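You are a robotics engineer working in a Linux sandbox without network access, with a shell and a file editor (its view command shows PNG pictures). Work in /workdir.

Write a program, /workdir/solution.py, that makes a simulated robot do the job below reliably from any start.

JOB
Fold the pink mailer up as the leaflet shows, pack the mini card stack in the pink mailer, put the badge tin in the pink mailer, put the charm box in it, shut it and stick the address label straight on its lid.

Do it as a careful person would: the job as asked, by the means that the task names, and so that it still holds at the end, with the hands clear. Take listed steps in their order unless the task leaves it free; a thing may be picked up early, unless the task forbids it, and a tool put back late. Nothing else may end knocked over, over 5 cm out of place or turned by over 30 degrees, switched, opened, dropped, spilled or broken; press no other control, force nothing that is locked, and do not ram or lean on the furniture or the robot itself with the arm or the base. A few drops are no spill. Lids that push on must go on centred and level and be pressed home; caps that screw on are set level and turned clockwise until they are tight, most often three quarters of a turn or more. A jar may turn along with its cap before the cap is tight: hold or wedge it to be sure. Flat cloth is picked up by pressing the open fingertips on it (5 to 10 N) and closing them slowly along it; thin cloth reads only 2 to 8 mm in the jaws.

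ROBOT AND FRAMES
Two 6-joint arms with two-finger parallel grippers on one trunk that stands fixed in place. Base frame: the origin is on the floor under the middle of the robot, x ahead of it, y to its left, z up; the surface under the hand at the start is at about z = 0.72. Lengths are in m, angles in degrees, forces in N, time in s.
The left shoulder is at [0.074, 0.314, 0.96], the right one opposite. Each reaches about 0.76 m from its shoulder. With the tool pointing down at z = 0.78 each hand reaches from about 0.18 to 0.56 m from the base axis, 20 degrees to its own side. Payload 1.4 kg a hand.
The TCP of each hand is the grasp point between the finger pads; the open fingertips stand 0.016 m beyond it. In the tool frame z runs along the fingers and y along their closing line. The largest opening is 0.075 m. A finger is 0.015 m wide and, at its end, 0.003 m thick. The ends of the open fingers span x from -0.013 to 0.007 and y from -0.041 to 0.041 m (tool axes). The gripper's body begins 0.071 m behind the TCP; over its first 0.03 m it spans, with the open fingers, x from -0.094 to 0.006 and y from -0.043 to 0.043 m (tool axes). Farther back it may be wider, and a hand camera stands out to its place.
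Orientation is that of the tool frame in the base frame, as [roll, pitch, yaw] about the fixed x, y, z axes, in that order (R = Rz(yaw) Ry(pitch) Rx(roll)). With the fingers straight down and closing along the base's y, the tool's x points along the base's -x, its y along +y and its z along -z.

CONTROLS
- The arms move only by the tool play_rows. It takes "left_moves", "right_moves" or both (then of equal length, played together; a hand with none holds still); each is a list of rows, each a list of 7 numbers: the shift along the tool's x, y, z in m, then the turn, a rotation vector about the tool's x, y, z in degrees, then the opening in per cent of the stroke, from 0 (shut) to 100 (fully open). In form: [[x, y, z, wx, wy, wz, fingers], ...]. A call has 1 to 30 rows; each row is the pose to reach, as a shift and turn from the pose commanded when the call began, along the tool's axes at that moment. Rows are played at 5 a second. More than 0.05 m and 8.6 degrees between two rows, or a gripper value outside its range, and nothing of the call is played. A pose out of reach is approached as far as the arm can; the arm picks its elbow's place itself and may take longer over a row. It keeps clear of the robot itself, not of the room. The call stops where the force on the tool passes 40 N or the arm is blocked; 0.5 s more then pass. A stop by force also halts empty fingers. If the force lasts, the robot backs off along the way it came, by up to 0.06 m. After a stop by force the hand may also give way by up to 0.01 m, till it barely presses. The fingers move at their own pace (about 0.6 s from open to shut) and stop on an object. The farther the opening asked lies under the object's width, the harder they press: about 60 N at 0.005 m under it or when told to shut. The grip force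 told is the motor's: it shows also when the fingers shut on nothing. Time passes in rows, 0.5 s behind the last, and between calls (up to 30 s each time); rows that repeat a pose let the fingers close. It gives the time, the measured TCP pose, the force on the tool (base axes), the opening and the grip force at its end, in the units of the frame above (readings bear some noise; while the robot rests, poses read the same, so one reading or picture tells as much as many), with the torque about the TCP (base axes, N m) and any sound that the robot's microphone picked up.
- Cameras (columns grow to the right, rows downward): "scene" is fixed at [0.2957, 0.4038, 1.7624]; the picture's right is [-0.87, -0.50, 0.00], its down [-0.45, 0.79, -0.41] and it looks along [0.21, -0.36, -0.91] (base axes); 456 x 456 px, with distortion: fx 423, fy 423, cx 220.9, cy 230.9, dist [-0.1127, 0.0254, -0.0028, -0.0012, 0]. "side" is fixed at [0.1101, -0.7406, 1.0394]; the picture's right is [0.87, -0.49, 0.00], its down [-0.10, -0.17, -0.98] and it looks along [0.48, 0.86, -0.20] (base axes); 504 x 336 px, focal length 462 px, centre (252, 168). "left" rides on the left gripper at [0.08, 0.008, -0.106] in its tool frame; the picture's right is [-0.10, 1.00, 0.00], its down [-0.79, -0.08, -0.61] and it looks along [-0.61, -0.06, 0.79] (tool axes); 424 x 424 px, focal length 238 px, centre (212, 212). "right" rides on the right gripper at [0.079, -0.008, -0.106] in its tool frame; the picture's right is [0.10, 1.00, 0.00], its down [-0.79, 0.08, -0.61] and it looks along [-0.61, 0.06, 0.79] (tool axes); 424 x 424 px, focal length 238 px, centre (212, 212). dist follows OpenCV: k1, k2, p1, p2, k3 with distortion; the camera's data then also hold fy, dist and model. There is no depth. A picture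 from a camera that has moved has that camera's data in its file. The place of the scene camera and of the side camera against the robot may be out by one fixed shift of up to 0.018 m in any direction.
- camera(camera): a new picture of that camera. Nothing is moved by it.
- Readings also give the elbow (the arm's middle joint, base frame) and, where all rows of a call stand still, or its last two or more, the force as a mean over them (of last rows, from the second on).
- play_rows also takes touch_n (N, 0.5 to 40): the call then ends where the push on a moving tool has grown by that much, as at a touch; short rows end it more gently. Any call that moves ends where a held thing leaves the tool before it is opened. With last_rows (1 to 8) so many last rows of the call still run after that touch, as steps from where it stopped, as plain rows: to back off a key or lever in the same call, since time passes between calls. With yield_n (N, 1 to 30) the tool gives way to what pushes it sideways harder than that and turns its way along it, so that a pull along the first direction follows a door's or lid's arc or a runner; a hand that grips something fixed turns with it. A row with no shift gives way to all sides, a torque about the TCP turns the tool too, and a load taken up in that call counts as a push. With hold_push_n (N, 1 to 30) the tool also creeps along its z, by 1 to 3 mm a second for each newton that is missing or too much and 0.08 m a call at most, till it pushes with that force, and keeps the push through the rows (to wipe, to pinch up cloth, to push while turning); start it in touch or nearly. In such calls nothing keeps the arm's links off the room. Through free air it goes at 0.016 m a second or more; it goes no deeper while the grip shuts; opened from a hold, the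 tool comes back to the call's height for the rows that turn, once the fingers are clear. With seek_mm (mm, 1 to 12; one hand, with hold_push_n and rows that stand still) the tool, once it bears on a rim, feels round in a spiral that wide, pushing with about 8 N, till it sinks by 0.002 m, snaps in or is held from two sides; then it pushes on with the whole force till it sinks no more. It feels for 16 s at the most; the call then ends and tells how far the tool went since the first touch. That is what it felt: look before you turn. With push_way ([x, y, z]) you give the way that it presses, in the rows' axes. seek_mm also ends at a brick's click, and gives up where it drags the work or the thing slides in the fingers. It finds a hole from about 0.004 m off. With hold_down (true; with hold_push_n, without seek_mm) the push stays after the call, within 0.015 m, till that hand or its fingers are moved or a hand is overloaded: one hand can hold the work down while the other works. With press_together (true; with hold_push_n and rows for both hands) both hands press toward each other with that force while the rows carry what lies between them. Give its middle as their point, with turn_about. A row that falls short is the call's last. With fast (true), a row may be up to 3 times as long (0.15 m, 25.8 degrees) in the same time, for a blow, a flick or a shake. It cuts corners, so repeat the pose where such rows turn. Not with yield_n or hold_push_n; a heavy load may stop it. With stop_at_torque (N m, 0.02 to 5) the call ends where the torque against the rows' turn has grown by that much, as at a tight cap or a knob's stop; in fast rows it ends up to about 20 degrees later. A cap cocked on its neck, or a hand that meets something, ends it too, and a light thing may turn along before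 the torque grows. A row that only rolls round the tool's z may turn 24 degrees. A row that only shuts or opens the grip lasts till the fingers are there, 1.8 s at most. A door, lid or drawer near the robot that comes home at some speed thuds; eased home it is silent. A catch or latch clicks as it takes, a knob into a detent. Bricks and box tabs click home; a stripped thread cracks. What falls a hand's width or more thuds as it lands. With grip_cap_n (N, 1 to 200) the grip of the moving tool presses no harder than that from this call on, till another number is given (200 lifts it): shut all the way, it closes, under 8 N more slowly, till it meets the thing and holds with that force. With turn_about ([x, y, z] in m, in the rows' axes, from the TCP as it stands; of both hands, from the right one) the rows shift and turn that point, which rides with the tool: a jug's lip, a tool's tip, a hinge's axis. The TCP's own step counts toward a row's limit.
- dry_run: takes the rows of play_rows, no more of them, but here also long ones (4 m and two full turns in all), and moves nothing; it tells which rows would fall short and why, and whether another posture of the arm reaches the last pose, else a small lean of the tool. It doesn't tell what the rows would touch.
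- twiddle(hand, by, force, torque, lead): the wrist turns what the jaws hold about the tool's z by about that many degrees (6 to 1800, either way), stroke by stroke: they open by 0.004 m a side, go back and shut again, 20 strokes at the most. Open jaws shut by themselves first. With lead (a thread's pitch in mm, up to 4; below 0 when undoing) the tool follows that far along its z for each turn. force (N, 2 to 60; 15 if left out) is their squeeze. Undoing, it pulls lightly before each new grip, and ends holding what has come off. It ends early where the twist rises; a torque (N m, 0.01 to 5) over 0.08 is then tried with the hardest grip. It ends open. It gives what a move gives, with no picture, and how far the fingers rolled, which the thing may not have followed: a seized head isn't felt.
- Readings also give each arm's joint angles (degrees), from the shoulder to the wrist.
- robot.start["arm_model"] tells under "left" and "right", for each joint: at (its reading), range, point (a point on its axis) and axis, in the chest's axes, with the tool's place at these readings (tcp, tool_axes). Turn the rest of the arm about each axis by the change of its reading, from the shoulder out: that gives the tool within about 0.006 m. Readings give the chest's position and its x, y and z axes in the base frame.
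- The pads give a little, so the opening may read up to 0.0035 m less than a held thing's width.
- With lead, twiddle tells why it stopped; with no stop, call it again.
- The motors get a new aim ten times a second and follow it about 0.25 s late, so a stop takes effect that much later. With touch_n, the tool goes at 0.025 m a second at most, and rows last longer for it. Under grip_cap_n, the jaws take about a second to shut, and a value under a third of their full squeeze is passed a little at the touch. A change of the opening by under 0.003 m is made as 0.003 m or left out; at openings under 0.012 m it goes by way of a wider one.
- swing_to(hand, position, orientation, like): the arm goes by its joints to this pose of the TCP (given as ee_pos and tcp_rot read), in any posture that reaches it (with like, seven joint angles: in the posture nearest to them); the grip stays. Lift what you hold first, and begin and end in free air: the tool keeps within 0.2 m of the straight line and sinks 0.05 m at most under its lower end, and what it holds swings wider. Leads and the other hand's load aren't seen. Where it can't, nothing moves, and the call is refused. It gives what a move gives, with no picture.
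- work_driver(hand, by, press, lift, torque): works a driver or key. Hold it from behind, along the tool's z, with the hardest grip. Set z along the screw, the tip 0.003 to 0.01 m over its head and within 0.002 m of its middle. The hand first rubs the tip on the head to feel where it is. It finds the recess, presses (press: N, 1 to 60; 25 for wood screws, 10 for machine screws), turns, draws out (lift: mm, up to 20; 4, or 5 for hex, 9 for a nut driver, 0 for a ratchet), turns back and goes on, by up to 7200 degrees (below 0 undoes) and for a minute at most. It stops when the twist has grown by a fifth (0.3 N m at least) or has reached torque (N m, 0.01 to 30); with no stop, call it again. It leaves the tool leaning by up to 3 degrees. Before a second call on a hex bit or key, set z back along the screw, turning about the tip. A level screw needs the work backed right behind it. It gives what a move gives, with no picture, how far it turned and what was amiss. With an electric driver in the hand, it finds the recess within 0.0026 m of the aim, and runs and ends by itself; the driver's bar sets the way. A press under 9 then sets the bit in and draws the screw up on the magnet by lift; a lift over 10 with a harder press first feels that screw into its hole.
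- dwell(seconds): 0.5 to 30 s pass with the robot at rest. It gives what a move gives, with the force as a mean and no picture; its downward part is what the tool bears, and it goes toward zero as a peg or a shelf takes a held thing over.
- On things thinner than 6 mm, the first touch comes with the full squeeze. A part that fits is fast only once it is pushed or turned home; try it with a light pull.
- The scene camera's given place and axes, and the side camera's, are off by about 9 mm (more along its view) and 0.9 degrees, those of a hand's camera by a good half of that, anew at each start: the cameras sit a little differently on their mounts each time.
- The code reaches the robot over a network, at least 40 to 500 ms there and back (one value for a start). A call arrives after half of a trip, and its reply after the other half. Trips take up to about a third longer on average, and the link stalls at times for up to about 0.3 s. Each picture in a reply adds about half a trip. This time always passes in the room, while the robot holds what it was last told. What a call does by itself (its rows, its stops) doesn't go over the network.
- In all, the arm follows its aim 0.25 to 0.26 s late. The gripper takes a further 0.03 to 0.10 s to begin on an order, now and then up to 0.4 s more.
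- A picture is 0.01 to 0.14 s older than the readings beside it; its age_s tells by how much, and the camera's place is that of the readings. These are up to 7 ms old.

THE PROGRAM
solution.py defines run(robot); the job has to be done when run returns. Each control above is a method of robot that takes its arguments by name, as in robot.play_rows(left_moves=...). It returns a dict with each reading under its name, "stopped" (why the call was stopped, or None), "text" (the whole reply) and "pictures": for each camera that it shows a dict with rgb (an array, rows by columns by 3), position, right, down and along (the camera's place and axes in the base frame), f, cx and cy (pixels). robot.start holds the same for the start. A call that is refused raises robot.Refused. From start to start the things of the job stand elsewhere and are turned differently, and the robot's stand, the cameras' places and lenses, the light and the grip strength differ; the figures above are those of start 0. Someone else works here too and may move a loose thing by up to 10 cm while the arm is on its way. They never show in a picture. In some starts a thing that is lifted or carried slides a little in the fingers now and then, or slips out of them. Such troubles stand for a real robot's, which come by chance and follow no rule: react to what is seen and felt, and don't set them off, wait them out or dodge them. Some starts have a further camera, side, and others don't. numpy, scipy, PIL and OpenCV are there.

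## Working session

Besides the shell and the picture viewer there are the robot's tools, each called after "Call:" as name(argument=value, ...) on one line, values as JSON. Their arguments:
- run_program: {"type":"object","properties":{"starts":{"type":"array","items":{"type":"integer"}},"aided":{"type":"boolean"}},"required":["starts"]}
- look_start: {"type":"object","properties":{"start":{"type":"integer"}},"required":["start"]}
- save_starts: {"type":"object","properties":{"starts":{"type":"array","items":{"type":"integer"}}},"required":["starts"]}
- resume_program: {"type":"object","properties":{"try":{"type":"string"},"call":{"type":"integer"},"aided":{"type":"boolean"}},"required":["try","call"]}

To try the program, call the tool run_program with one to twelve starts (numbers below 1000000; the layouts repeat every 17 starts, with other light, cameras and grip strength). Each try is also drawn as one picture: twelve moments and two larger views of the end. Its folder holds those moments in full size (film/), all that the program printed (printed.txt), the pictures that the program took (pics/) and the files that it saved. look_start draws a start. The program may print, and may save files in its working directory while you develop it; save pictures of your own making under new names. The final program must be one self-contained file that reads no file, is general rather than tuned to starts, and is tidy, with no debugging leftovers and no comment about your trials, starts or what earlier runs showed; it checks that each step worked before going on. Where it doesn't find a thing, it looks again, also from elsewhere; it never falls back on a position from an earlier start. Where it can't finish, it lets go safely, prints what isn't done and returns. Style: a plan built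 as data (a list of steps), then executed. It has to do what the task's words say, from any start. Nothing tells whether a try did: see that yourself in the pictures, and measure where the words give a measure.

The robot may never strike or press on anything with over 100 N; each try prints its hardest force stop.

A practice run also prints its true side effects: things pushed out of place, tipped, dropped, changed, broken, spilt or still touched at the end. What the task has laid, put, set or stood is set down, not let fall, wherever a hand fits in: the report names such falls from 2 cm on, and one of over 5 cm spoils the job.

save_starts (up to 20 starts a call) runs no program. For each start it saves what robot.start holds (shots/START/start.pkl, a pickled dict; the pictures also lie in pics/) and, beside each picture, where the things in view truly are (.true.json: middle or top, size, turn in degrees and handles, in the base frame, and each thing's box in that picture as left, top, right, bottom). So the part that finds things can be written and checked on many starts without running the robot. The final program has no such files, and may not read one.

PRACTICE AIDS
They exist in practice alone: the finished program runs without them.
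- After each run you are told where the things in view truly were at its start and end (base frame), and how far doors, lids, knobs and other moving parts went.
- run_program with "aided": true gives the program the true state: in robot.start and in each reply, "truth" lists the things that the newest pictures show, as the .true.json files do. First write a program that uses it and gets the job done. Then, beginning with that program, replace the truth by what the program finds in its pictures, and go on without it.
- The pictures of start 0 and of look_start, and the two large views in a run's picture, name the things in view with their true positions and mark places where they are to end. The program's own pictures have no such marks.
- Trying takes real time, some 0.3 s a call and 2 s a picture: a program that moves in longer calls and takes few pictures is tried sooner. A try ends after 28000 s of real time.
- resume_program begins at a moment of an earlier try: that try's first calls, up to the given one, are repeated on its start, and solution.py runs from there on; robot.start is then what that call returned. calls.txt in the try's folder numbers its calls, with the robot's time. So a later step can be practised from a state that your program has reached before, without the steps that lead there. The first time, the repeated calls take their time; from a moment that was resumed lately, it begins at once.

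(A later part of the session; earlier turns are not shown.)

```bash
cd /workdir && cat src/c_cell.py
```

```text
# ---------------------------------------------------------------- moving

Stage = namedtuple("Stage", "poses opening mailer touches cost force other", defaults=((), 0.0, FREE, None))
ALONE = ()
PARK = {s: shift(320, s * 400, 950) @ attitude(0) for s in SIDE}


def pick(stage, index):
    """A stage reduced to some of its variants."""
    return stage._replace(**{field: np.asarray(getattr(stage, field))[index] for field, depth in (("poses", 2), ("cost", 0), ("force", 1))
                             if np.ndim(getattr(stage, field)) > depth})


def placed(attitudes, point, tool_point=FINGERTIP):
    """Tool poses with these attitudes that put a point of the tool at a point of the room."""
    poses = np.array(attitudes)
    poses[..., :3, 3] = point - poses[..., :3, :3] @ tool_point
    return poses


def apart(points, centres, radii):
    """How far each point lies from the nearest of some balls."""
    squares = (points ** 2).sum(-1)[..., None] + (centres ** 2).sum(-1) - 2 * points @ centres.T
    return (np.sqrt(np.abs(squares)) - radii).min(-1)


class Cell:
    """The robot and what is known of the things round it."""

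    def __init__(self, robot):
        self.robot = robot
        self.arms = {side: Arm(side, robot.start) for side in SIDE}
        self.mailer = None
        self.blocks = {}
        self.sounds = []
        self.caution = 0.0      # added to the distance that the arms keep from the robot itself

    def call(self, control, **arguments):
        reply = getattr(self.robot, control)(**arguments)
        if "time_s" in reply:
            for arm in self.arms.values():
                arm.read(reply)
        self.sounds += [reply["sound"]] if reply.get("sound") else []
        return reply

    def wait(self, seconds):
        self.call("dwell", seconds=seconds)

    def anchor(self, side):
        """Make the commanded pose the one where the hand is, after a call that did not run to its end."""
        arm = self.arms[side]
        arm.command, arm.aim, arm.force, arm.drift = arm.reading, arm.joints, FREE, np.zeros(6)
        try:
            self.call("swing_to", hand=arm.name, position=(arm.command[:3, 3] / 1000).tolist(),
                      orientation=Rotation.from_matrix(arm.command[:3, :3]).as_euler("xyz", degrees=True).tolist())
        except self.robot.Refused:
            pass

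    def play(self, tracks, **options):
        """Play, for one hand or both, lists of (joint angles, opening, force)."""
        count = max(map(len, tracks.values()))
        limit = vec(49, 8.4) * (3 if options.get("fast") else 1)
        last = {side: self.arms[side].command for side in tracks}
        rows = []
        for i in range(count):
            steps, grips = {}, {}
            for side, track in tracks.items():
                joints, grips[side], force = track[min(i, len(track) - 1)]
                steps[side] = six_of(inv(last[side]) @ self.arms[side].compensated(joints, force))
            parts = int(max(np.linalg.norm(s.reshape(2, 3), axis=1) @ np.diag(1 / limit) @ e for s in steps.values() for e in np.eye(2))) + 1
            rows += [{side: (last[side] @ pose_of(steps[side] * (k + 1) / parts), grips[side]) for side in tracks} for k in range(parts)]
            last = {side: pose for side, (pose, _) in rows[-1].items()}
        for chunk in (rows[i:i + 30] for i in range(0, len(rows), 30)):
            moves = {}
            for side in tracks:
                arm = self.arms[side]
                moves[arm.name + "_moves"] = [[*(six_of(inv(arm.command) @ row[side][0]) / (1000, 1000, 1000, 1, 1, 1)).tolist(),
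                                               float(row[side][1] * 100 / OPEN)] for row in chunk]
            reply = self.call("play_rows", **moves, **options)
            for side, (pose, grip) in chunk[-1].items():
                self.arms[side].command, self.arms[side].grip = pose, grip
            if reply["stopped"] or any("out of reach" in key for key in reply):
                for side in tracks:
                    self.anchor(side)
                if reply["stopped"]:
                    raise Trouble(f"a move ended early ({reply['stopped']})")
                self.caution = min(self.caution + 10, 30)
                raise OutOfReach("a move fell short")

    def track(self, side, ways, pace, after=()):
        """Rows along straight lines through the ways, `pace` millimetres apart at most, from here or after other rows."""
        arm = self.arms[side]
        joints, grip, force = after[-1] if after else (arm.aim, arm.grip, arm.force)
        pose, rows = arm.true_links(joints)[-1], []
        for way in ways:
            goal = pose if way.pose is None else way.pose
            step = six_of(shift(*-FINGERTIP) @ inv(pose) @ goal @ shift(*FINGERTIP))
            push = way.force - force
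            count = int(max(np.linalg.norm(step[:3]) / pace, np.linalg.norm(step[3:]) / min(8.2, pace), np.linalg.norm(push[:3]) / 5) + 0.999) or 1
            new_grip = grip if way.grip is None else way.grip
            for share in np.arange(1, count + 1) / count:
                joints, room = arm.solve(pose @ about(FINGERTIP, pose_of(step * share)))
                if room < -3:
                    raise Trouble(f"the {arm.name} hand cannot reach along its way")
                rows.append((joints, new_grip if new_grip < grip else grip + (new_grip - grip) * share, force + push * share))
            pose, grip, force = goal, new_grip, force + push
        return rows

    def move(self, side, *ways, pace=10, rest=0, **options):
        rows = self.track(side, ways, pace)
        self.play({side: rows + rows[-1:] * rest}, **options)

    def margins(self, side, joints, stage, at_least=-np.inf):
        """By how much the arm keeps the distance that it should from each thing, for one posture or several."""
        arm, other = self.arms[side], self.arms[-side]
        centres, radii = arm.balls(arm.true_links(joints), stage.opening)
        aimed = arm.balls(arm.links(arm.strained(joints, stage.force)), stage.opening)[0]
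        gaps = {"table": (centres[..., 2] - TABLE, np.clip(0.2 * (BEHIND_TIP - 30), -6, 12)),
                "beam": (np.minimum(BEAM.distance(centres), BEAM.distance(aimed) - self.caution), 16)}
        gaps.update({name: (block.distance(centres), np.clip(BEHIND_TIP / 2, 8, 22))
                     for name, block in self.blocks.items() if name not in stage.touches})
        if stage.other is not ALONE:
            theirs, opening, force = stage.other or (other.aim, other.grip, other.force)
            gaps["other arm"] = (np.minimum(apart(centres, *other.balls(other.true_links(theirs), opening)),
                                            apart(aimed, *other.balls(other.links(other.strained(theirs, force)), opening))
                                            - self.caution), np.where(BEHIND_TIP < 200, 16, 26))
        if stage.mailer is not None:
            fingers = BEHIND_TIP < 75
            gap = np.empty(centres.shape[:-1])
            gap[..., fingers] = stage.mailer.distance(centres[..., fingers, :], stage.touches)
            gap[..., ~fingers] = stage.mailer.distance(centres[..., ~fingers, :])
            gaps["mailer"] = (gap + 7 * np.minimum(gap - radii, 0), np.clip(0.25 * (BEHIND_TIP - 14), -3, 14))
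        return {name: (gap - radii - np.maximum(wanted, at_least)).min(-1) for name, (gap, wanted) in gaps.items()}

    def rate(self, side, stage):
        """Joint angles of a stage's poses, and what speaks against each of them (infinite where it is impossible)."""
        joints, room = self.arms[side].solve(stage.poses)
        cost = np.where(room > 1, stage.cost + np.maximum(9 - room, 0) ** 2 / 10, np.inf)
        if np.isfinite(cost).any():
            among = np.isfinite(cost)
            short = np.maximum(-np.array(list(self.margins(side, joints[among], pick(stage, among)).values())), 0)
            cost[among] += np.where(short.max(0) < 12, (short ** 2).sum(0) / 4, np.inf)
        return joints, cost

    def choose(self, side, stages):
        """Of several variants of a move, each given as one pose in every stage, the one in reach that keeps clearest."""
        solved = [self.arms[side].solve(stage.poses) for stage in stages]
        total = np.where(np.min([room for _, room in solved], axis=0) > 1, 0, np.inf)
        for (before, _), (after, _) in zip(solved, solved[1:]):
            total[np.abs(after - before).max(1) > 100] = np.inf
        for stage in stages:
            among = np.flatnonzero(np.isfinite(total))
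            if len(among):
                total[among] += self.rate(side, pick(stage, among))[1]
        if not np.isfinite(total).any():
            raise Trouble(f"no clear way for the {SIDE[side]} hand")
        return [pick(stage, total.argmin()) for stage in stages]

    def thread(self, side, stages):
        """One pose from each stage, so that the arm keeps clear and moves least on the way through them."""
        layers, total, before = [], np.zeros(1), None
        for stage in stages:
            joints, cost = self.rate(side, stage)
            among = np.flatnonzero(np.isfinite(cost))
            if not len(among):
                raise Trouble(f"no clear way for the {SIDE[side]} hand")
            joints = joints[among]
            step = np.zeros((len(among), 1))
            if before is not None:
                step = ((joints ** 2).sum(1)[:, None] + (before ** 2).sum(1) - 2 * joints @ before.T) / 250
            sums = step + step ** 2 / 20 + total
            layers.append((among, sums.argmin(1)))
            total, before = sums.min(1) + cost[among], joints
        index, chosen = total.argmin(), []
        for stage, (among, previous) in zip(stages[::-1], layers[::-1]):
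            chosen.insert(0, pick(stage, among[index]))
            index = previous[index]
        return chosen

    def follow(self, side, stages, **options):
        self.move(side, *[Way(stage.poses, stage.opening, stage.force) for stage in stages], **options)

    def route(self, side, goal, opening):
        """Corners of a path, straight in the joints, that keeps clear of everything."""
        arm = self.arms[side]
        start = arm.aim

        def margins(joints):
            return np.min(list(self.margins(side, joints, Stage(None, opening, self.mailer), 14).values()), axis=0)

        def advance(a, b):
            """The share of the way from a to b that is clear; less room will do near the path's two ends."""
            shares = np.linspace(0, 1, int(np.abs(b - a).max() / 2.5) + 2)
            path = a + np.outer(shares, b - a)
            need = np.min([np.full(len(path), 4.0)] + [m - 2 + 0.4 * np.abs(path - end).max(1) for end, m in ends], axis=0)
            blocked = np.flatnonzero(margins(path) < need)
            return shares[max(blocked[0] - 2, 0)] if len(blocked) else 1.0

        def grow(tree, toward, most):
            branch = min(tree, key=lambda nodes: np.linalg.norm(nodes[-1] - toward))
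            step = toward - branch[-1]
            step *= min(1, most / (np.linalg.norm(step) + 1e-6))
            share = advance(branch[-1], branch[-1] + step)
            if share:
                tree.append(branch + [branch[-1] + share * step])
            return share

        ends = list(zip((start, goal), margins(np.array([start, goal]))))
        trees, random = ([[start]], [[goal]]), np.random.default_rng(0)
        anchors = np.array([start, goal, (start + goal) / 2, arm.solve(PARK[side])[0]])
        joined = grow(trees[0], goal, np.inf) == 1
        for i in range(1500):
            if joined:
                break
            sample = anchors[random.integers(4)] + random.normal(size=6) * random.uniform(5, 35) + vec(0, -12, 0, 0, 0, 0)
            if grow(trees[i % 2], np.clip(sample, JOINT_RANGE[0] + (5, 5, 10, 5, 15, 5), JOINT_RANGE[1] - (5, 5, 5, 5, 15, 5)), 40):
                joined = grow(trees[1 - i % 2], trees[i % 2][-1][-1], np.inf) == 1
        if not joined:
            raise Trouble(f"no free path for the {arm.name} hand")
        nodes = trees[0][-1] + trees[1][-1][-2::-1]
        corners = [nodes.pop(0)]
        while nodes:
            skipped = next((i for i in range(len(nodes) - 1, 0, -1) if advance(corners[-1], nodes[i]) == 1), 0)
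            corners.append(nodes[skipped])
            nodes = nodes[skipped + 1:]
        return corners

    def travel(self, side, pose, grip=None, pace=12, tries=3):
        """Go through free air to a pose."""
        arm = self.arms[side]
        grip = arm.grip if grip is None else grip
        corners = self.route(side, arm.solve(pose)[0], max(grip, arm.grip))
        rows = []
        for a, b in zip(corners, corners[1:]):
            count = int(np.linalg.norm((b - a) * (1.5, 1.5, 1.5, 1, 1, 0.8)) / pace) + 2
            shares = np.arange(1, count + 1) / count
            rows += [(a + (b - a) * share, grip, FREE) for share in 0.5 * shares + 0.25 * (1 - cos(180 * shares))]
        try:
            self.play({side: rows}, fast=True)
        except OutOfReach:
            if tries == 1:
                raise
            self.travel(side, pose, grip, pace, tries - 1)

    def park(self, side):
        self.travel(side, PARK[side])
```

```bash
cd /workdir && cat src/e_fold.py src/x_dev.py src/y3.py
```

```text
# ---------------------------------------------------------------- folding

ATTITUDES = np.concatenate([attitude(*grid(range(0, 360, 20), np.arange(count) * 360 / count, [lean]))
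                            for lean, count in ((0, 1), (12, 6), (24, 12), (36, 16), (48, 18), (60, 22), (70, 24), (80, 24))])
UP = vec(0, 0, 1)


def settled(angle, seconds=0.0):
    """The angle that a crease springs back to after it was held at this one."""
    return max(angle - 7, 0) * (0.68 - 0.18 * np.exp(-seconds / 11))


def chain(side, outer=0.0, bend=0.0):
    """Hinge angles of a side's outer wall, wall top and inner wall."""
    return {f"{SIDE[side]} outer wall": outer, f"{SIDE[side]} wall top": bend / 2, f"{SIDE[side]} inner wall": bend / 2}


def fingertip(finger=0, opening=0.0):
    """The end of one finger (+1 or -1 along the closing line) or of both, in the tool's frame."""
    return FINGERTIP + vec(0, finger * (opening / 2 + 1.5), 0)


def touching(attitudes, mailer, panel, spot, face=-1, finger=0, opening=0.0):
    """Poses in which a finger lies against a panel's outer (-1) or inner (+1) face with its tip at a spot.

    Also tells how far each tip stands off the face because the finger meets the panel's edge first.
    """
    frame = mailer.frames()[panel]
    poses = placed(attitudes, apply(frame, vec(*spot, 0)), fingertip(finger, opening))
    centres, radii = gripper_balls(opening, 0)
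    own = (BEHIND_TIP[:len(radii)] < 65) & (finger * centres[:, 1] >= 0)
    local = apply(inv(frame) @ poses, centres[own])
    off = np.where(beside(panel, local) < radii[own] / 2, radii[own] - face * local[..., 2], 0).max(-1)
    return shift(*np.outer(face * frame[:3, 2], off + CARD / 2)) @ poses, off


def skimming(attitudes, point, finger=0, opening=0.0):
    """Poses with a fingertip over this point and the finger's lowest part at its height."""
    poses = placed(attitudes, point, fingertip(finger, opening))
    centres, radii = gripper_balls(opening, 0)
    end = (BEHIND_TIP[:len(radii)] < 12) & (finger * centres[:, 1] >= 0)
    return shift(z=point[2] - (apply(poses, centres[end])[..., 2] - radii[end]).min(-1)) @ poses


def aside(mailer, side, poses):
    """A cost that keeps a hand's body on its own side of the mailer."""
    return -0.01 * side * apply(inv(mailer.pose) @ poses, vec(-30, 0, -130))[..., 1]


def pinning(mailer, side, panel, spots, opening):
    """Poses in which the fingertips pin a lying panel to the table, and what speaks against each."""
    if opening:
        fin, lean = grid(range(0, 360, 15), range(-50, 51, 10))
        attitudes = attitude(fin, fin, lean)
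    else:
        attitudes = ATTITUDES[-ATTITUDES[:, 2, 2] > cos(50)]
    attitudes = flat_pose(0, 0, heading_of(mailer.pose), 0) @ attitudes
    down = np.concatenate([skimming(attitudes, mailer.point(panel, *spot, CARD / 2), 0, opening) for spot in spots])
    tips = apply(inv(mailer.frames()[panel]) @ down, [fingertip(finger, opening) for finger in (1, -1)])
    off = np.where(beside(panel, tips).max(1) > -9, np.inf, 0)
    return down, off + 3 * aside(mailer, side, down) + 8 * (1 + down[:, 2, 2])


def holding(cell, side, panel, spots, work=(), states=(), opening=0.0, force=15.0):
    """Where a hand can pin a panel to the table, out of the way of the other hand's coming work."""
    down, cost = pinning(cell.mailer, side, panel, spots, opening)
    pin = Stage(down, opening, cell.mailer, (panel,), 0.0, wrench(-force * UP), ALONE)
    stages = [pin._replace(cost=cost), Stage(down @ shift(z=-40), opening, cell.mailer, other=ALONE)]
    stages += [pin._replace(mailer=state) for state in states]
    stages += [pin._replace(mailer=stage.mailer, other=(cell.arms[-side].solve(stage.poses)[0], stage.opening, stage.force))
               for stage in work]
    return cell.choose(side, stages)[0]


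def hold(cell, side, stage):
    down = stage.poses
    cell.travel(side, down @ shift(z=-40), stage.opening)
    rows = cell.track(side, [Way(shift(z=8) @ down)], 12)
    rows += cell.track(side, [Way(down), Way(None, None, stage.force)], 4, rows)
    cell.play({side: rows})


def lift_off(cell, side):
    """Take the push away and back off along the fingers."""
    cell.move(side, Way(None), Way(cell.arms[side].target @ shift(z=-40)), pace=15)


def crease(cell, side, hinge, approach, push, spots, seconds, held=180):
    """Push a panel round its hinge while the other hand holds the base, and ease it back."""
    mailer = cell.mailer
    work = cell.thread(side, approach + push)
    steadied = [stage for stage in work if stage.mailer.angles[hinge] <= held]
    hold(cell, -side, holding(cell, -side, "base", spots, steadied))
    cell.travel(side, work[0].poses, work[0].opening)
    cell.follow(side, work[1:len(approach)], pace=8)
    cell.trace("in", side)
    cell.follow(side, steadied[len(approach):], pace=9)
    if len(steadied) < len(work):
        cell.mailer = steadied[-1].mailer
        cell.trace("held", side)
        lift_off(cell, -side)
        cell.park(-side)
        cell.follow(side, work[len(steadied):], pace=9)
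    cell.wait(seconds)
    cell.trace("far", side, SIDE[side])
    rest = settled(work[-1].mailer.angles[hinge], seconds + 2)
    back = [stage for stage in work[:len(approach) - 1:-1] if stage.mailer.angles[hinge] > rest - 25]
    cell.follow(side, back[1:], pace=12)
    cell.mailer = mailer.folded({hinge: rest})


def gripping(frame, out, along, tilt, flip):
    """Poses that grip a panel at a spot, from its free edge, turned by `tilt` in its plane."""
    return frame @ shift(out, along) @ turn(2, tilt) @ turn(1, -90) @ turn(2, 90 * flip)


def between(start, goal, share):
    """A pose on the table part of the way from one to another."""
    return flat_pose(*(start + (goal - start) * share)[:2, 3], heading_of(start) + wrap(heading_of(goal) - heading_of(start)) * share)


def slide(cell, side, goal, force=6.0):
    """Press on the base with the open fingers and draw the mailer over the table."""
    mailer = cell.mailer
    down, cost = pinning(mailer, side, "base", [(x, side * y) for x in (0, 25) for y in (0, 30)], 70)
    states = [mailer.folded({}, between(mailer.pose, goal, share)) for share in np.linspace(0, 1, 4)]
    stages = [Stage(state.pose @ inv(mailer.pose) @ down, 70, state, ("base",), cost / 4) for state in states]
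    stages = cell.choose(side, stages + [Stage(stages[i].poses @ shift(z=-40), 70, states[i]) for i in (0, -1)])
    hold(cell, side, stages[0]._replace(force=wrench(-force * UP)))
    cell.trace("down", side, "scene")
    cell.move(side, *[Way(stage.poses, None, wrench(-force * UP)) for stage in stages[1:4]], pace=10)
    cell.trace("slid", side, "scene")
    lift_off(cell, side)
    cell.mailer = states[-1]


def prying(cell, side, panel, alongs, tip, pin=17.0):
    """Stages in which one finger pins the card behind a crease while the other grips the panel's edge and takes it up."""
    mailer, reach = cell.mailer, PANELS[panel].outline[:, 0].max()
    hinge = mailer.folded({panel: 0}).frames()[panel]
    fin, along, nod = grid((90, -90), alongs, range(-40, 41, 10))
    behind = min(OPEN - reach - 6, 11) + 3
    start = mailer.angles[panel]

    def stage(rock, opening=None, height=0.0, force=pin, share=1.0):
        angle = start + max(rock, 0) * (1 + behind / reach) * (opening is None)
        width = opening or reach * cos(angle - rock) + behind * cos(rock) - 3
        pivot = hinge @ shift(-behind, along, CARD / 2 + height)
        poses = (pivot @ turn(1, -rock) @ shift(width / 2 + 3, 0, 6 * np.abs(sin(nod))) @ turn(0, nod) @ attitude(fin) @ shift(*-FINGERTIP))
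        load = wrench(-force * UP, share * (pivot[:, :3, 3] - apply(poses, FINGERTIP)))
        return Stage(poses, opening or SHUT(reach * cos(start)), mailer.folded({panel: angle}), (panel, PANELS[panel].parent), np.abs(nod) / 30, load)

    return cell.choose(side, [stage(-2, OPEN, 40, 0), stage(-2, OPEN, 8, 0), stage(-2, OPEN, 0, 0), stage(-2, OPEN, 0, pin, 0), stage(-2, share=0.6)]
                       + [stage(rock) for rock in np.linspace(0, tip, 5)[1:]] + [stage(tip, OPEN)])


def level(cell, side, stage):
    """Press both open fingertips down; tells how the planned poses must be moved to lie as the fingers found the work."""
    arm, correction = cell.arms[side], np.eye(4)
    ends = [fingertip(finger, stage.opening) for finger in (1, -1)]
    for _ in range(2):
        cell.move(side, Way(correction @ stage.poses, None, stage.force), pace=4)
        planned = apply(stage.poses, ends)
        rise = apply(arm.pose, ends)[:, 2] - planned[:, 2]
        line = planned[0] - planned[1]
        tilt = unit(np.cross(line, UP)) * atan(rise[0] - rise[1], np.linalg.norm(line))
        correction = shift(z=rise.mean()) @ about(planned.mean(0), pose_of(np.r_[0, 0, 0, tilt]))
        say("   level", rise)
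    return correction


def pry(cell, side, work, squeeze, seconds=2, correction=None):
    if correction is None:
        cell.travel(side, work[0].poses, OPEN)
        cell.follow(side, work[1:2], pace=12)
        cell.follow(side, work[2:3], pace=4)
        correction = level(cell, side, work[3])
    work = [stage._replace(poses=correction @ stage.poses) for stage in work]
    cell.follow(side, work[3:4], pace=5)
    cell.move(side, Way(None, work[4].opening, work[4].force), pace=9, grip_cap_n=squeeze)
    cell.trace("in %.0f" % work[4].opening, side)
    cell.follow(side, work[4:-1], pace=9, rest=5 * seconds)
    cell.trace("up %.0f" % work[-2].opening, side, SIDE[side])
    cell.follow(side, work[-1:], pace=3)
    cell.trace("off", side, SIDE[side])
    return correction


def paging(cell, side, top):
    """Stages that take the lid by a wing and turn it over like a page."""
    mailer, wall, wing = cell.mailer, "back wall", f"{SIDE[side]} lid wing"
    tilt, flip, first, middle, last = grid(range(-40, 41, 10), (1, -1), (15, 25, 35), (0, 15, 30), (0, 15, 30))
    start = mailer.angles[wall]

    def stage(angle, opening=0.0, away=(0, 0, 0)):
        state = mailer.folded({wall: angle, "lid": 0})
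        bend = first + (middle - first) * np.interp(angle, (20, 90), (0, 1)) + (last - middle) * np.interp(angle, (90, 130), (0, 1))
        poses = gripping(state.frames()["lid"] @ PANELS[wing].hinge @ turn(1, -bend), 36, -side * 56, side * tilt, flip)
        return Stage(shift(*mailer.pose[:3, :3] @ away) @ poses, opening, state, (wing, "lid"), bend / 30, other=ALONE)

    return cell.choose(side, [stage(start, 50, (0, side * 32, 25)), stage(start, 50, (0, side * 32, 0)), stage(start, 50)]
                       + [stage(angle) for angle in np.linspace(start, top, 10)])


def raise_back_wall(cell, side=LEFT, top=127):
    mailer = cell.mailer
    work = paging(cell, side, top)
    cell.travel(side, work[0].poses, 50)
    cell.follow(side, work[1:3])
    cell.trace("at", side, SIDE[side])
    cell.move(side, Way(None, 0), rest=2)
    cell.trace("grip", side, "scene")
    for i in (4, 7, 10):
        cell.follow(side, work[i:i + 3], pace=12)
        cell.trace("turn", side, "scene")
    cell.wait(20)
    cell.trace("far", side, SIDE[side])
    cell.follow(side, work[-2:-5:-1], pace=14)
    cell.move(side, Way(None, 40), Way(cell.arms[side].target @ shift(z=-50)), pace=15)
    cell.mailer = mailer.folded({"back wall": settled(top, 22)})


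def raise_front_wall(cell, side=RIGHT):
    """Get the fingertips under the front wall's edge and carry it over the base."""
    mailer, wall = cell.mailer, "front wall"
    attitudes = flat_pose(0, 0, heading_of(mailer.pose), 0) @ ATTITUDES
    tilt, y = mailer.angles[wall], side * 50
    edge = -HALF_DEPTH - 62.5 * cos(tilt)
    ramps = attitudes[attitudes[:, :3, 2] @ mailer.pose[:3, 0] > sin(30)]
    approach = [Stage(skimming(ramps, apply(mailer.pose, vec(edge + x, y, z))), 0, state, other=ALONE)
                for x, z, state in ((-18, 35, mailer), (-14, 1, mailer), (6, 1, mailer.folded({wall: tilt + 10})))]
    push = []
    for angle, out in ((tilt + 14, 53), (48, 50), (64, 47), (80, 45), (98, 45), (114, 45), (130, 45), (146, 45), (162, 45)):
        state = mailer.folded({wall: angle})
        poses, off = touching(attitudes, state, wall, (out, -y))
        push.append(Stage(poses, 0, state, (), off ** 2 / 12 + aside(mailer, side, poses) + np.where(off > 16, np.inf, 0), other=ALONE))
    crease(cell, side, wall, approach, push, [(x, -side * y) for x in (0, 15, 30) for y in (45, 72)], 2, 115)


def fold_ear(cell, side, end):
    mailer, ear = cell.mailer, f"{SIDE[side]} {END[end]} ear"
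    attitudes = flat_pose(0, 0, heading_of(mailer.pose), 0) @ ATTITUDES
    along, now = -side * end * 20, mailer.angles[ear]
    approach = [Stage(placed(attitudes, mailer.point(ear, out, along + up * np.sign(along), -depth)), 0, mailer, other=ALONE)
                for out, up, depth in ((42, 12, 28), (34, 0, 16))]
    push = []
    for angle in np.linspace(now + 10, 160, 8):
        state = mailer.folded({ear: angle})
        poses, off = touching(attitudes, state, ear, (32, along))
        push.append(Stage(poses, 0, state, (), off ** 2 / 12 + aside(mailer, side, poses) + np.where(off > 12, np.inf, 0), other=ALONE))
    crease(cell, side, ear, approach, push, [(x, -side * y) for x in (-15, 0, 15) for y in (25, 50)], 1)
# ---- development only
import os, pickle, sys, time
np.set_printoptions(precision=1, suppress=True, linewidth=200)
OUT=open('out.txt','w')
def say(*a): print(*a,file=OUT); OUT.flush()
START=int(os.getcwd().split('start')[-1]) if 'start' in os.getcwd() else 0
CAL={6:{LEFT:[.2,.3,.3,2.9,-.1,1.8,17.6,2.9,-5,-.3,-.9,-.1],RIGHT:[-.9,.2,0,.9,-2,-2.8,3.9,2.9,-3.4,.1,-.8,-.2]}}
short=lambda n:''.join(w[0] for w in n.split())
LONG={short(n):n for n in PANELS}
def ang(**a): return {LONG[k]:v for k,v in a.items()}
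class Dev(Cell):
    n=0; t=0
    def __init__(s,robot):
        s.mock=hasattr(robot,'snap'); s.truth={}; s.shots=[]
        if s.mock: globals().update(JOINT_SAG=np.zeros(6),JOINT_PLAY=np.zeros(6))
        Cell.__init__(s,robot); s.note(robot.start)
        if not s.mock and START%17 in CAL:
            for k in SIDE: s.arms[k].errors[:12]=CAL[START%17][k]
    def note(s,r):
        s.fresh=set()
        for t in r.get('truth') or []: n=t['name'].replace('pink mailer ',''); s.truth[n]=t; s.fresh.add(n)
        s.t=r.get('time_s',s.t)
    def call(s,c,**k):
        r=Cell.call(s,c,**k); s.n+=1; s.note(r)
        if TEXT: say('TEXT',s.n,[k for k in r if not k.startswith(('left_','right_'))],[l for l in r['text'].split('\n') if not l.startswith(('left_','right_','chest','time_s'))])
        if r.get('sound'): say('   SOUND #%d'%s.n,r['sound'])
        if r.get('stopped') or any('out of reach' in k for k in r): say('   STOP #%d'%s.n,r.get('stopped'),[r[k] for k in r if 'out of reach' in k])
        return r
    def true_mailer(s):
        m=s.truth['pink mailer']; return Mailer(flat_pose(1000*m['centre'][0],1000*m['centre'][1],m['yaw']+90),{n:t['now'] for n,t in s.truth.items() if n in PANELS})
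    def cheat(s,*cams):
        for c in cams: s.call('camera',camera=c)
        s.mailer=s.true_mailer()
        l=s.truth.get('address label')
        if l and 'feeder' not in s.blocks: s.blocks['feeder']=Block(flat_pose(1000*l['centre'][0],1000*l['centre'][1],l['yaw']+90)@shift(32,0,38),(144,118,76))
    def show(s,tag,side=None,cam=None,pt=FINGERTIP):
        if cam: s.call('camera',camera=cam)
        m=s.truth['pink mailer']; o=f'#{s.n} t{s.t:.0f} {tag}'
        if side:
            a=s.arms[side]; B=inv(s.mailer.pose); o+=f' tip{apply(B@a.pose,pt)} err{apply(B@a.pose,pt)-apply(B@a.target,pt)} F{B[:3,:3]@a.load} w{a.width:.1f} lag {np.linalg.norm(six_of(inv(a.reading)@a.command).reshape(2,3),axis=1).round()}'
        say(o,'|',np.array(m['centre'])*1000,round(m['yaw']+90,1),m['tilt'],' '.join(f"{short(n)}{'' if n in s.fresh else '~'}={t['now']:.{0 if abs(t['now'])>9 else 1}f}" for n,t in s.truth.items() if 'now' in t and abs(t['now'])>.45))
    def choose(s,side,stages): return s.planned(Cell.choose,side,stages)
    def thread(s,side,stages): return s.planned(Cell.thread,side,stages)
    def route(s,side,goal,opening):
        t=time.time(); r=Cell.route(s,side,goal,opening)
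        if VERBOSE and time.time()-t>1.5: say(f'   route {SIDE[side]} {time.time()-t:.1f}s',len(r))
        return r
    def planned(s,f,side,stages):
        t=time.time()
        try: r=f(s,side,stages)
        except Trouble:
            say('   NO WAY',SIDE[side])
            for j,st in enumerate(stages):
                q,room=s.arms[side].solve(st.poses); k=(room>1)&np.isfinite(st.cost)
                if not k.any(): say('    ',j,'unreachable',room.max().round(1)); continue
                M=s.margins(side,q[k],pick(st,k)); w=np.min(list(M.values()),0); i=w.argmax(); say('    ',j,'reach',k.sum(),'free',(w>-12).sum(),{n:round(v[i]) for n,v in M.items() if v[i]<0})
            raise
        if VERBOSE:
            w={}; rooms=[]; A=[]
            for j,st in enumerate(r):
                q,room=s.arms[side].solve(st.poses); rooms.append(room)
                for n,v in s.margins(side,q,st).items():
                    if v<w.get(n,(-1,))[0]: w[n]=(round(float(v)),j)
                R=(inv(flat_pose(0,0,heading_of(s.mailer.pose)))@st.poses)[:3,:3] if s.mailer else st.poses; tw,ln=atan(R[1,2],R[0,2]),np.degrees(np.arccos(np.clip(-R[2,2],-1,1))); U=inv(attitude(0,tw,ln))[:3,:3]@R
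                a=f'{wrap(-atan(U[1,0],U[0,0])):.0f}/{tw:.0f}/{ln:.0f}'
                if VERBOSE>2: say('     ',j,q.round(0),room.round(0),a)
                if not A or A[-1]!=a: A.append(a)
            say(f'   {f.__name__} {SIDE[side]} {time.time()-t:.1f}s room {min(rooms):.0f}',w,' '.join(A if VERBOSE>1 else A[:1]+A[1:][-1:]))
        return r
    def observe(s,tag='',*a,**k):
        if not s.mock: s.call('camera',camera='scene')
        guess=s.mailer; true=s.true_mailer()
        s.mailer=Mailer(true.pose,{**(guess.angles if guess else {}),**{n:a for n,a in true.angles.items() if n in s.fresh}}); s.show(tag)
    def trace(s,tag,side=None,cam=None,pt=FINGERTIP):
        if VERBOSE: s.show(tag,side,None if s.mock else cam,pt)
VERBOSE=1; TEXT=0
def run(robot):
    import traceback
    c=Dev(robot)
    try: main(c)
    except Exception: say(''.join(traceback.format_exc().splitlines(True)[-7:]))
def main(c):
    global SHUT
    c.cheat(); P,N,SHUT={6:(8,20,lambda L:L-5),23:(8,20,lambda L:0),40:(12,24,lambda L:L-5),57:(5,20,lambda L:0)}[START]
    c.park(LEFT); c.park(RIGHT)
    for panel,alongs,n in [('front wall',(-50,-25,25,50),3)]:
        C=None
        for k in range(n):
            c.mailer=c.true_mailer(); c.mailer.pose=c.mailer.pose@shift(-4); work=prying(c,RIGHT,panel,alongs,32,N)
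            C=pry(c,RIGHT,work,P,0,C)
        c.follow(RIGHT,[work[-1]._replace(force=FREE)]); c.follow(RIGHT,work[:1]); c.observe('done')
```

```bash
cd /workdir && cat dev/c1.py dev/c4.py dev/c8.py dev/mk2.py dev/m.sh dev/o.sh dev/plan.py mont.py
```

```text
import sys,os,pickle,glob; sys.path.insert(0,'dev')
from sim import *
from scipy.optimize import least_squares
from scipy.ndimage import map_coordinates as mc
def flat():
    F={'base':np.eye(3)}; out=[]
    for n,(par,(u,v),tn,poly,L) in PAN.items():
        if par:
            c,s=np.cos(np.radians(tn)),np.sin(np.radians(tn)); F[n]=F[par]@np.array([[c,-s,u],[s,c,v],[0,0,1]])
        out.append((np.c_[poly,np.ones(len(poly))]@F[n].T)[:,:2]/1e3)
    return out
def pinkness(rgb):
    L=np.log(cv2.GaussianBlur(rgb.astype('float32'),(0,0),.7)+8); a=L[...,0]-L[...,1]; b=L[...,2]-L[...,1]
    return a,b,L[...,1]
def boundary(rgb):
    a,b,g=pinkness(rgb); m=(np.abs(a-.35)<.17)&(np.abs(b-.15)<.16)&(g>3.9)
    a0,b0=np.median(a[m]),np.median(b[m])
    d=np.maximum(np.hypot((a-a0)/.22,(b-b0)/.24),1+(np.percentile(g[m],20)-.55-g)*2)
    m=cv2.morphologyEx((d<1).astype('uint8'),cv2.MORPH_OPEN,np.ones((3,3)))
    n,lab,st,_=cv2.connectedComponentsWithStats(m); m=np.isin(lab,[i for i in range(1,n) if st[i,4]>1500]).astype('uint8')
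    P=np.vstack([c[:,0] for c in cv2.findContours(m,cv2.RETR_EXTERNAL,cv2.CHAIN_APPROX_NONE)[0]]).astype(float)
    s=cv2.GaussianBlur(m.astype('float32'),(0,0),2); gy,gx=np.gradient(s); N=-np.c_[mc(gx,P.T[::-1],order=1),mc(gy,P.T[::-1],order=1)]; k=np.linalg.norm(N,axis=1); N/=k[:,None]+1e-9
    o=P+5*N; ok=(k>.13)&(o.min(1)>1)&(o.max(1)<422)&(mc(g,o.T[::-1],order=1)>4.25)&(mc(b,o.T[::-1],order=1)<b0-.25)
    return (P+.5*N)[ok],m
def sdist(P,polys):
    D=[]
    for q in polys:
        e=np.roll(q,-1,0)-q; w=P[:,None]-q[None]; t=np.clip((w*e).sum(2)/(e*e).sum(1),0,1); d=np.linalg.norm(w-t[...,None]*e,axis=2).min(1)
        c=e[:,0]*w[...,1]-e[:,1]*w[...,0]; D.append(np.where((c>=0).all(1)|(c<=0).all(1),-d,d))
    return np.min(D,0)
def camof(c):
    C=Rot.from_matrix(np.array([c['right'],c['down'],c['along']]).T).as_matrix(); return np.array(c['position']),C
def back(P,p,C,c,z=.723):
    d=np.c_[(P+OFF-(c['cx'],c['cy']))/c['f'],np.ones(len(P))]@C.T; t=(z-p[2])/np.minimum(d[:,2],-.05); return p+d*t[:,None],t
OFF=.5
def fit(c,o,az,polys,x0=None):
    P,m=boundary(c['rgb']); P=P[::2]; p,C=camof(c); Rz=rot('z',az); piv=p+C@A(0,0,.15)
    def pose(x): R=fromrv(x[3:]); return piv+R@(p-piv)+x[:3]/1e3,R@C
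    def res(x):
        W,t=back(P,*pose(x),c); return np.r_[sdist(((W-o)@Rz)[:,:2],polys)/t*c['f'],x[:3]/30,x[3:]/10]
    x=np.zeros(6) if x0 is None else x0
    for sc in (10,3,1): r=least_squares(res,x,loss='cauchy',f_scale=sc,x_scale=[3,3,3,1,1,1],max_nfev=30); x=r.x
    return pose(x),np.median(np.abs(r.fun[:-6])),np.mean(np.abs(r.fun[:-6])<2),np.sqrt(np.diag(np.linalg.inv(r.jac.T@r.jac))),P
if __name__=='__main__':
    polys=flat(); data=[]
    for st in(6,23,40):
        log=pickle.load(open(f'runs/023_start{st}/log.pkl','rb'))
        for name,k,r,cmd in log:
            if name!='camera': last=r
            if name=='camera' and k['camera'] in H:
                h=k['camera']; c=r['pictures'][h]; r=last; o=A(.379,.035,.72)
                (p,C),med,inl,sd,P=fit(c,o,-8,polys); p0,C0=camof(c); Rt=R_of(r[h+'_tcp_rot']); t0=np.array(r[h+'_ee_pos'])
                dR=C@C0.T; dt=p+dR@(t0-p0)-t0
                print(st,h[0],len(P),'%.2f %.2f'%(med,inl),'dtcp',(dt*1e3).round(1),'dR',rv(dR).round(1),'sd',sd.round(1)[[2,3,4]],np.array(r[h+'_joint angles'])[[0,1,3,4,5,6]].round(0))
                data.append(dict(st=st,h=h,c=c,p=p,C=C,inl=inl,r={a:b for a,b in r.items() if a!='pictures'},P=P))
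    pickle.dump(data,open('dev/cal.pkl','wb'))
from c1 import *
from scipy.sparse import lil_matrix
NM='ow iw0 iw1 iend tab tabw eL e0 e1 ec eb w1 w2 w3 w4 wL wv0 wv1 wv2 tw tL bias'.split()
S0=A(53,49.5,46.5,218,3,9.5,45.5,2.5,60.5,23,46,4.5,11.5,25,1,53,45,74.5,94.5,73,55,0)
def shape(s):
    ow,iw0,iw1,iend,tab,tabw,eL,e0,e1,ec,eb,w1,w2,w3,w4,wL,wv0,wv1,wv2,tw,tL,_=s
    box=lambda x0,x1,w:[(x0,-w),(x1,-w),(x1,w),(x0,w)]
    P=[box(-51.5,51.5,88.25),box(-114,-51.5,84.9),box(51.5,114.8,84.9),box(114.8,214.6,77.3),[(214.6+u,v) for u,v in[(0,-tw),(tL-17,-tw),(tL-5,5-tw),(tL,17-tw),(tL,tw-17),(tL-5,tw-5),(tL-17,tw),(0,tw)]]]
    for g in(1,-1):
        P+=[[(x,g*y) for x,y in q] for q in([(-ow,88.25),(ow,88.25),(ow,151.25),(-ow,151.25)],[(-iw0,151.25),(iw0,151.25),(iw1,iend),(-iw1,iend)],[(-tabw,iend-9),(tabw,iend-9),(tabw,iend+tab),(-tabw,iend+tab)],
          [(114.8+v,77.3+u) for u,v in[(0,w4),(12,w1),(24,w2),(38,w3),(wL,wv0),(wL,wv1),(0,wv2)]])]
        for f in(1,-1): P.append([(f*(51.5+v),g*(84.9+u)) for u,v in[(0,e0),(eL-4,e0),(eL,e0+4),(eL,eb),(ec,e1),(0,e1)]])
    return P
n=[len(q) for q in shape(S0)]*2; st=np.r_[0,np.cumsum(n)]; NX=np.concatenate([np.roll(np.arange(a,b),-1) for a,b in zip(st,st[1:])])
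def verts(s):
    v=np.vstack(shape(s))/1e3; return np.vstack([np.c_[v,np.full(len(v),z)] for z in(0,.003)])@rot('z',-8).T+A(.379,.035,.72)
def proj(V,p,C,c,k):
    v=(V-p)@C; xy=v[:,:2]/np.maximum(v[:,2:],.02); r=(xy**2).sum(1,keepdims=True)
    return xy*(1+k[1]*.01*np.minimum(r,2))*c['f']*(1+k[0]*.01)+(c['cx']-.5+k[2],c['cy']-.5+k[3])
def assoc(P,U):
    e=U[NX]-U; w=P[:,None]-U[None]; t=np.clip((w*e).sum(2)/(e*e).sum(1),0,1); d=np.linalg.norm(w-t[...,None]*e,axis=2)
    sg=np.repeat(np.sign(np.add.reduceat(U[:,0]*e[:,1]-U[:,1]*e[:,0],st[:-1])),n); c=(e[:,1]*w[...,0]-e[:,0]*w[...,1])*sg
    ins=np.maximum.reduceat(c,st[:-1],axis=1)<0; dm=np.minimum.reduceat(d,st[:-1],axis=1); sd=np.where(ins,-dm,dm); j=sd.argmin(1)
    own=np.repeat(np.arange(len(n)),n); i=np.where(own[None]==j[:,None],d,1e9).argmin(1); return i,sg[i],sd.min(1)
def resid(P,U,i,sg):
    e=U[NX[i]]-U[i]; w=P-U[i]; return (e[:,1]*w[:,0]-e[:,0]*w[:,1])*sg/np.linalg.norm(e,axis=1)
if __name__=='__main__':
    data=[d for d in pickle.load(open('dev/cal.pkl','rb'))]; s=S0.copy(); K={(a,h):np.zeros(4) for a in(6,23,40) for h in H}; keys=list(K)
    for d in data:
        d['P']=boundary(d['c']['rgb'])[0]
        if d['inl']<.7: d['p'],d['C']=camof(d['c'])
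    for it in range(22):
        sc=[8,8,5,5,3,3,2,2][it] if it<8 else 1; ng=len(s)+24; Hs=np.zeros((ng,ng)); gs=np.zeros(ng); V=verts(s); dV=[verts(s+.01*e) for e in np.eye(len(s))]; keep=[]; allr=[]
        for d in data:
            p,C,c,P=d['p'],d['C'],d['c'],d['P']; k=K[d['st'],d['h']]; U=proj(V,p,C,c,k); i,sg,sd=assoc(P,U); r=resid(P,U,i,sg); f=lambda U:(resid(P,U,i,sg)-r)/.01
            Jl=np.array([f(proj(V,p+1e-5*e,C,c,k)) for e in np.eye(3)]+[f(proj(V,p,fromrv(.01*e)@C,c,k)) for e in np.eye(3)]).T
            Jg=np.zeros((len(P),ng)); Jg[:,:len(s)]=np.array([f(proj(v,p,C,c,k)) for v in dV]).T; Jg[:,len(s)-1]=-1; o=len(s)+4*keys.index((d['st'],d['h'])); Jg[:,o:o+4]=np.array([f(proj(V,p,C,c,k+.01*e)) for e in np.eye(4)]).T
            r=r-s[-1]; w=1/(1+(sd/sc)**2)**2/10; p0,C0=camof(c); pr=A(*[1/25**2]*3,*[1/5**2]*3); x=np.r_[(p-p0)*1e3,rv(C@C0.T)]
            Hl=Jl.T@(Jl*w[:,None]); d['H']=Hl.copy(); Hl+=np.diag(pr); B=Jl.T@(Jg*w[:,None]); gl=Jl.T@(w*r)+pr*x; Hi=np.linalg.inv(Hl)
            Hs+=Jg.T@(Jg*w[:,None])-B.T@Hi@B; gs+=Jg.T@(w*r)-B.T@Hi@gl; keep.append((Hi,B,gl)); d['inl']=np.mean(np.abs(sd)<1.5); allr.append(sd)
        pr=np.r_[np.full(len(s),.2),np.tile([.3,.1,1e3,1e3],6)]; x=np.r_[s-S0,np.concatenate([K[k] for k in keys])]
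        dg=-np.linalg.solve(Hs+np.diag(pr),gs+pr*x)*(it>5); s+=dg[:len(s)]
        for j,k in enumerate(keys): K[k]+=dg[len(s)+4*j:][:4]
        for d,(Hi,B,gl) in zip(data,keep): dl=-Hi@(gl+B@dg); d['p']=d['p']+dl[:3]/1e3; d['C']=fromrv(dl[3:])@d['C']
    allr=np.concatenate(allr); print('med',np.median(np.abs(allr)),np.mean(np.abs(allr)<1.5)); print(dict(zip(NM,s.round(1).tolist()))); print({k:v.round(2)[:2] for k,v in K.items()}); print(np.sort([round(d['inl'],2) for d in data]))
    pickle.dump(data,open('dev/cal2.pkl','wb'))
from c5 import *
def tips(imgs):
    g=np.percentile([i.max(2) for i in imgs],75,axis=0).astype('float32'); g=cv2.resize(g[150:240],None,fx=4,fy=4,interpolation=cv2.INTER_LINEAR); m=g<(np.percentile(g,2)+np.median(g))/2; out=[]
    for a,b in((400,850),(950,1350)):
        v,u=np.nonzero(m[:,a:b]); k=v<v.min()+5; out.append(((u[k].mean()+a+.5)/4,(v.min())/4+150))
    return np.array(out)
G={(h,a):[d for d in data if d['st']==a and d['h']==h] for h in H for a in(6,23,40)}; keys=list(G)
TP={k:tips([d['c']['rgb'] for d in D if d['r'][d['h']+'_grip_width']>.07]) for k,D in G.items()}
def base(d):
    p0=camof(d['c'])[0]-A(.06,.3 if d['h']=='left' else -.3,.92); return np.vstack([np.c_[np.eye(3),np.cross(np.eye(3),p0).T*1e3*np.pi/180],np.c_[np.zeros((3,3)),np.eye(3)]])
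def res(x,show=False):
    fl,la,tp=x[:4],x[4:8],x[8:11]; o=[fl/A(.3,.3,2,2),la/LA,(tp-A(5,39,16))/A(5,1,5)]; T=[]
    for j,(h,a) in enumerate(keys):
        ar=x[11+12*H.index(h):][:12]; mt=x[35+6*j:][:6]; o+=[mt/A(6,6,6,.6,.6,.6)]
        if a==6: o.append(ar/A(2,2,2,2,2,2,10,10,10,1,1,1))
        for d in G[h,a]:
            dq=ar[:6].copy(); dq[1:5]+=fl*d['tau'][1:5]+la*np.tanh(d['tau'][1:5]/.1); e=d['y']-d['Jc']@dq-d['B']@ar[6:]-d['Jm']@mt; o.append(d['L']@e); T.append(tipe(d,e))
        p0,C0=camof(d['c']); R0=R_of(d['r'][h+'_tcp_rot']); pc=R0.T@(p0-d['r'][h+'_ee_pos'])*1e3+mt[:3]; Cc=fromrv(mt[3:])@R0.T@C0
        v=(np.array([tp*A(1,-1,1),tp])-pc)@Cc; uv=v[:,:2]/v[:,2:]*d['c']['f']+212; o.append((uv-TP[h,a]).ravel()/.5)
        if show: print(h,a,mt.round(1),(uv-TP[h,a]).ravel().round(1),'nominal',(pc-mt[:3]).round(1),d['c']['f'])
    if show: print('flex',fl.round(3),'lash',la.round(2),'tip',tp.round(1),'\nL',x[11:23].round(1),'\nR',x[23:35].round(1),'med tip err',np.median(np.abs(T),0).round(2))
    return np.concatenate(o)
if __name__=='__main__':
    for d in data: d['B']=base(d)
    for LA in(.001,1):
        r=least_squares(res,np.r_[np.zeros(8),5,39,16,np.zeros(60)],loss='soft_l1',f_scale=2); res(r.x,True); print(r.cost)
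import sys,os
d=os.path.dirname(os.path.abspath(__file__))+'/../src/'
def source(extra): return '\n\n'.join(open(d+f).read() for f in sorted(x for x in os.listdir(d) if x[0]<'x' and x.endswith('.py'))+list(extra))
if __name__=='__main__': open(d+'../solution.py','w').write(source(sys.argv[1:]))
#!/bin/bash
cd /workdir; python3 dev/loc2.py "$@" 2>&1 | grep -v '^  File\|^    [a-z~^]\|^ *[~^]\|^Traceback' | sed 's/ 721.4\]/]/; s/ 0\.0 / /' | cut -c1-${W:-230}
#!/bin/bash
# o.sh RUN [grep]
cd /workdir; for d in runs/$1_*; do echo "== $d"; grep -v 'choose\|thread' $d/out.txt | grep -E "${2:-.}" | sed 's/ 72[12]\.[0-9]\]/]/; s/ 0\.0 / /' | cut -c1-${W:-190}; done
"""planner-only harness: G, cell = setup(layout)"""
import sys,os,pickle,time; sys.path.insert(0,os.path.dirname(__file__))
import numpy as np
from mk2 import source
def load(*files):
    G={'__name__':'sol'}; open('/tmp/sol.py','w').write(source(files)); exec(compile(source(files),'/tmp/sol.py','exec'),G); return G
class R:
    def __init__(s,l): s.start=pickle.load(open(f'/workdir/shots/{l}/start.pkl','rb'))
def fmap(G,f,xs=(330,360,390,420,450),ys=(50,0,-50,-100,-150,-200),azs=(-25,-10,5,20,35),angles={}):
    c=G['Cell'](R(6)); print('      '+' | '.join(f'az {a:<{3*len(ys)-4}}' for a in azs)); print('      '+' | '.join(' '.join('%2d'%(abs(y)//10) for y in ys) for a in azs))
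    for x in xs:
        o=[]
        for az in azs:
            row=[]
            for y in ys:
                c.mailer=G['Mailer'](G['flat_pose'](x,y,az),angles)
                try: row.append('%2d'%min(99,f(c)))
                except G['Trouble']: row.append(' .')
            o.append(' '.join(row))
        print(f'x {x} '+' | '.join(o))
def room(c,side,stages): return min(c.arms[side].solve(s.poses)[1] for s in stages)
import sys, cv2, numpy as np
def mont(files, out, cols=4, scale=1.0, labels=None):
    ims=[cv2.imread(f) if isinstance(f,str) else f for f in files]
    ims=[cv2.resize(i,None,fx=scale,fy=scale,interpolation=cv2.INTER_CUBIC) for i in ims]
    h=max(i.shape[0] for i in ims); w=max(i.shape[1] for i in ims)
    rows=(len(ims)+cols-1)//cols
    M=np.zeros((rows*h,cols*w,3),np.uint8)
    for k,i in enumerate(ims):
        r,c=divmod(k,cols); M[r*h:r*h+i.shape[0],c*w:c*w+i.shape[1]]=i
        t=labels[k] if labels else (files[k][-28:] if isinstance(files[k],str) else str(k))
        cv2.putText(M,t,(c*w+3,r*h+14),0,0.45,(0,255,255),1)
    cv2.imwrite(out,M)
if __name__=='__main__':
    mont(sys.argv[4:],sys.argv[1],int(sys.argv[2]),float(sys.argv[3]))
```

View /workdir/start0/pics/000_scene.png

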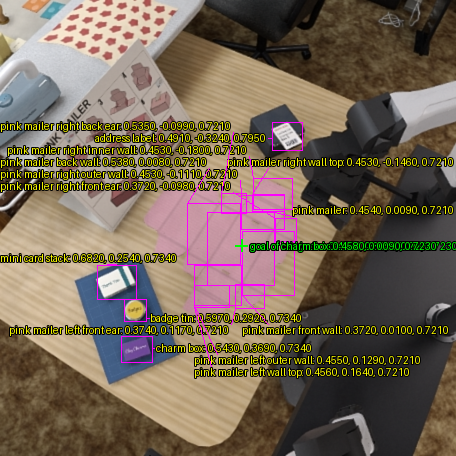

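```bash
cd /workdir
ls runs/023_start6/pics | head -50; ls runs/036_start40/pics runs/034_start6/pics runs/024*/pics | head -80; cat runs/023_start6/pics/003*.json
```

```text
000_left.json
000_left.png
000_right.json
000_right.png
000_scene.json
000_scene.png
000_side.json
000_side.png
003_scene.json
003_scene.png
005_left.json
005_left.png
007_left.json
007_left.png
010_left.json
010_left.png
012_left.json
012_left.png
014_left.json
014_left.png
017_left.json
017_left.png
019_left.json
019_left.png
021_left.json
021_left.png
024_left.json
024_left.png
026_left.json
026_left.png
028_left.json
028_left.png
031_left.json
031_left.png
033_left.json
033_left.png
035_left.json
035_left.png
038_left.json
038_left.png
040_left.json
040_left.png
044_left.json
044_left.png
046_left.json
046_left.png
048_right.json
048_right.png
051_right.json
051_right.png
runs/024_start23/pics:
000_left.json
000_left.png
000_right.json
000_right.png
000_scene.json
000_scene.png
000_side.json
000_side.png
012_left.json
012_left.png
020_left.json
020_left.png
022_left.json
022_left.png
026_left.json
026_left.png
035_scene.json
035_scene.png
036_side.json
036_side.png
038_scene.json
038_scene.png
045_scene.json
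045_scene.png
046_side.json
046_side.png
048_scene.json
048_scene.png
052_left.json
052_left.png
053_scene.json
053_scene.png

runs/024_start40/pics:
000_left.json
000_left.png
000_right.json
000_right.png
000_scene.json
000_scene.png
000_side.json
000_side.png
012_left.json
012_left.png
017_left.json
017_left.png
020_left.json
020_left.png
023_left.json
023_left.png
033_scene.json
033_scene.png
034_side.json
034_side.png
036_scene.json
036_scene.png
044_scene.json
044_scene.png
045_side.json
045_side.png
047_scene.json
047_scene.png
051_left.json
051_left.png
052_scene.json
052_scene.png

runs/024_start57/pics:
000_left.json
000_left.png
000_right.json
000_right.png
000_scene.json
000_scene.png
000_side.json
000_side.png
012_left.json
012_left.png
016_left.json
{"position": [0.2367, 0.2525, 1.784], "right": [-0.6185, -0.7857, 0.0], "down": [-0.7489, 0.5895, -0.3026], "along": [0.2378, -0.1872, -0.9531], "f": 406.5, "cx": 220.9, "cy": 230.9, "fy": 406.6, "dist": [-0.1127, 0.0254, -0.0028, -0.0012, 0], "model": "radial", "age_s": 0.038}
```

```bash
cd /workdir && python3 mont.py v/a.png 4 0.8 $(ls runs/023_start6/pics/0[0-4]*_left.png | head -12) && python3 mont.py v/b.png 4 0.9 $(ls runs/036_start40/pics/*.png | tail -8) $(ls runs/024_start23/pics/0[2-5]*.png | tail -8 | head -4)
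```

```text
(no output)
```

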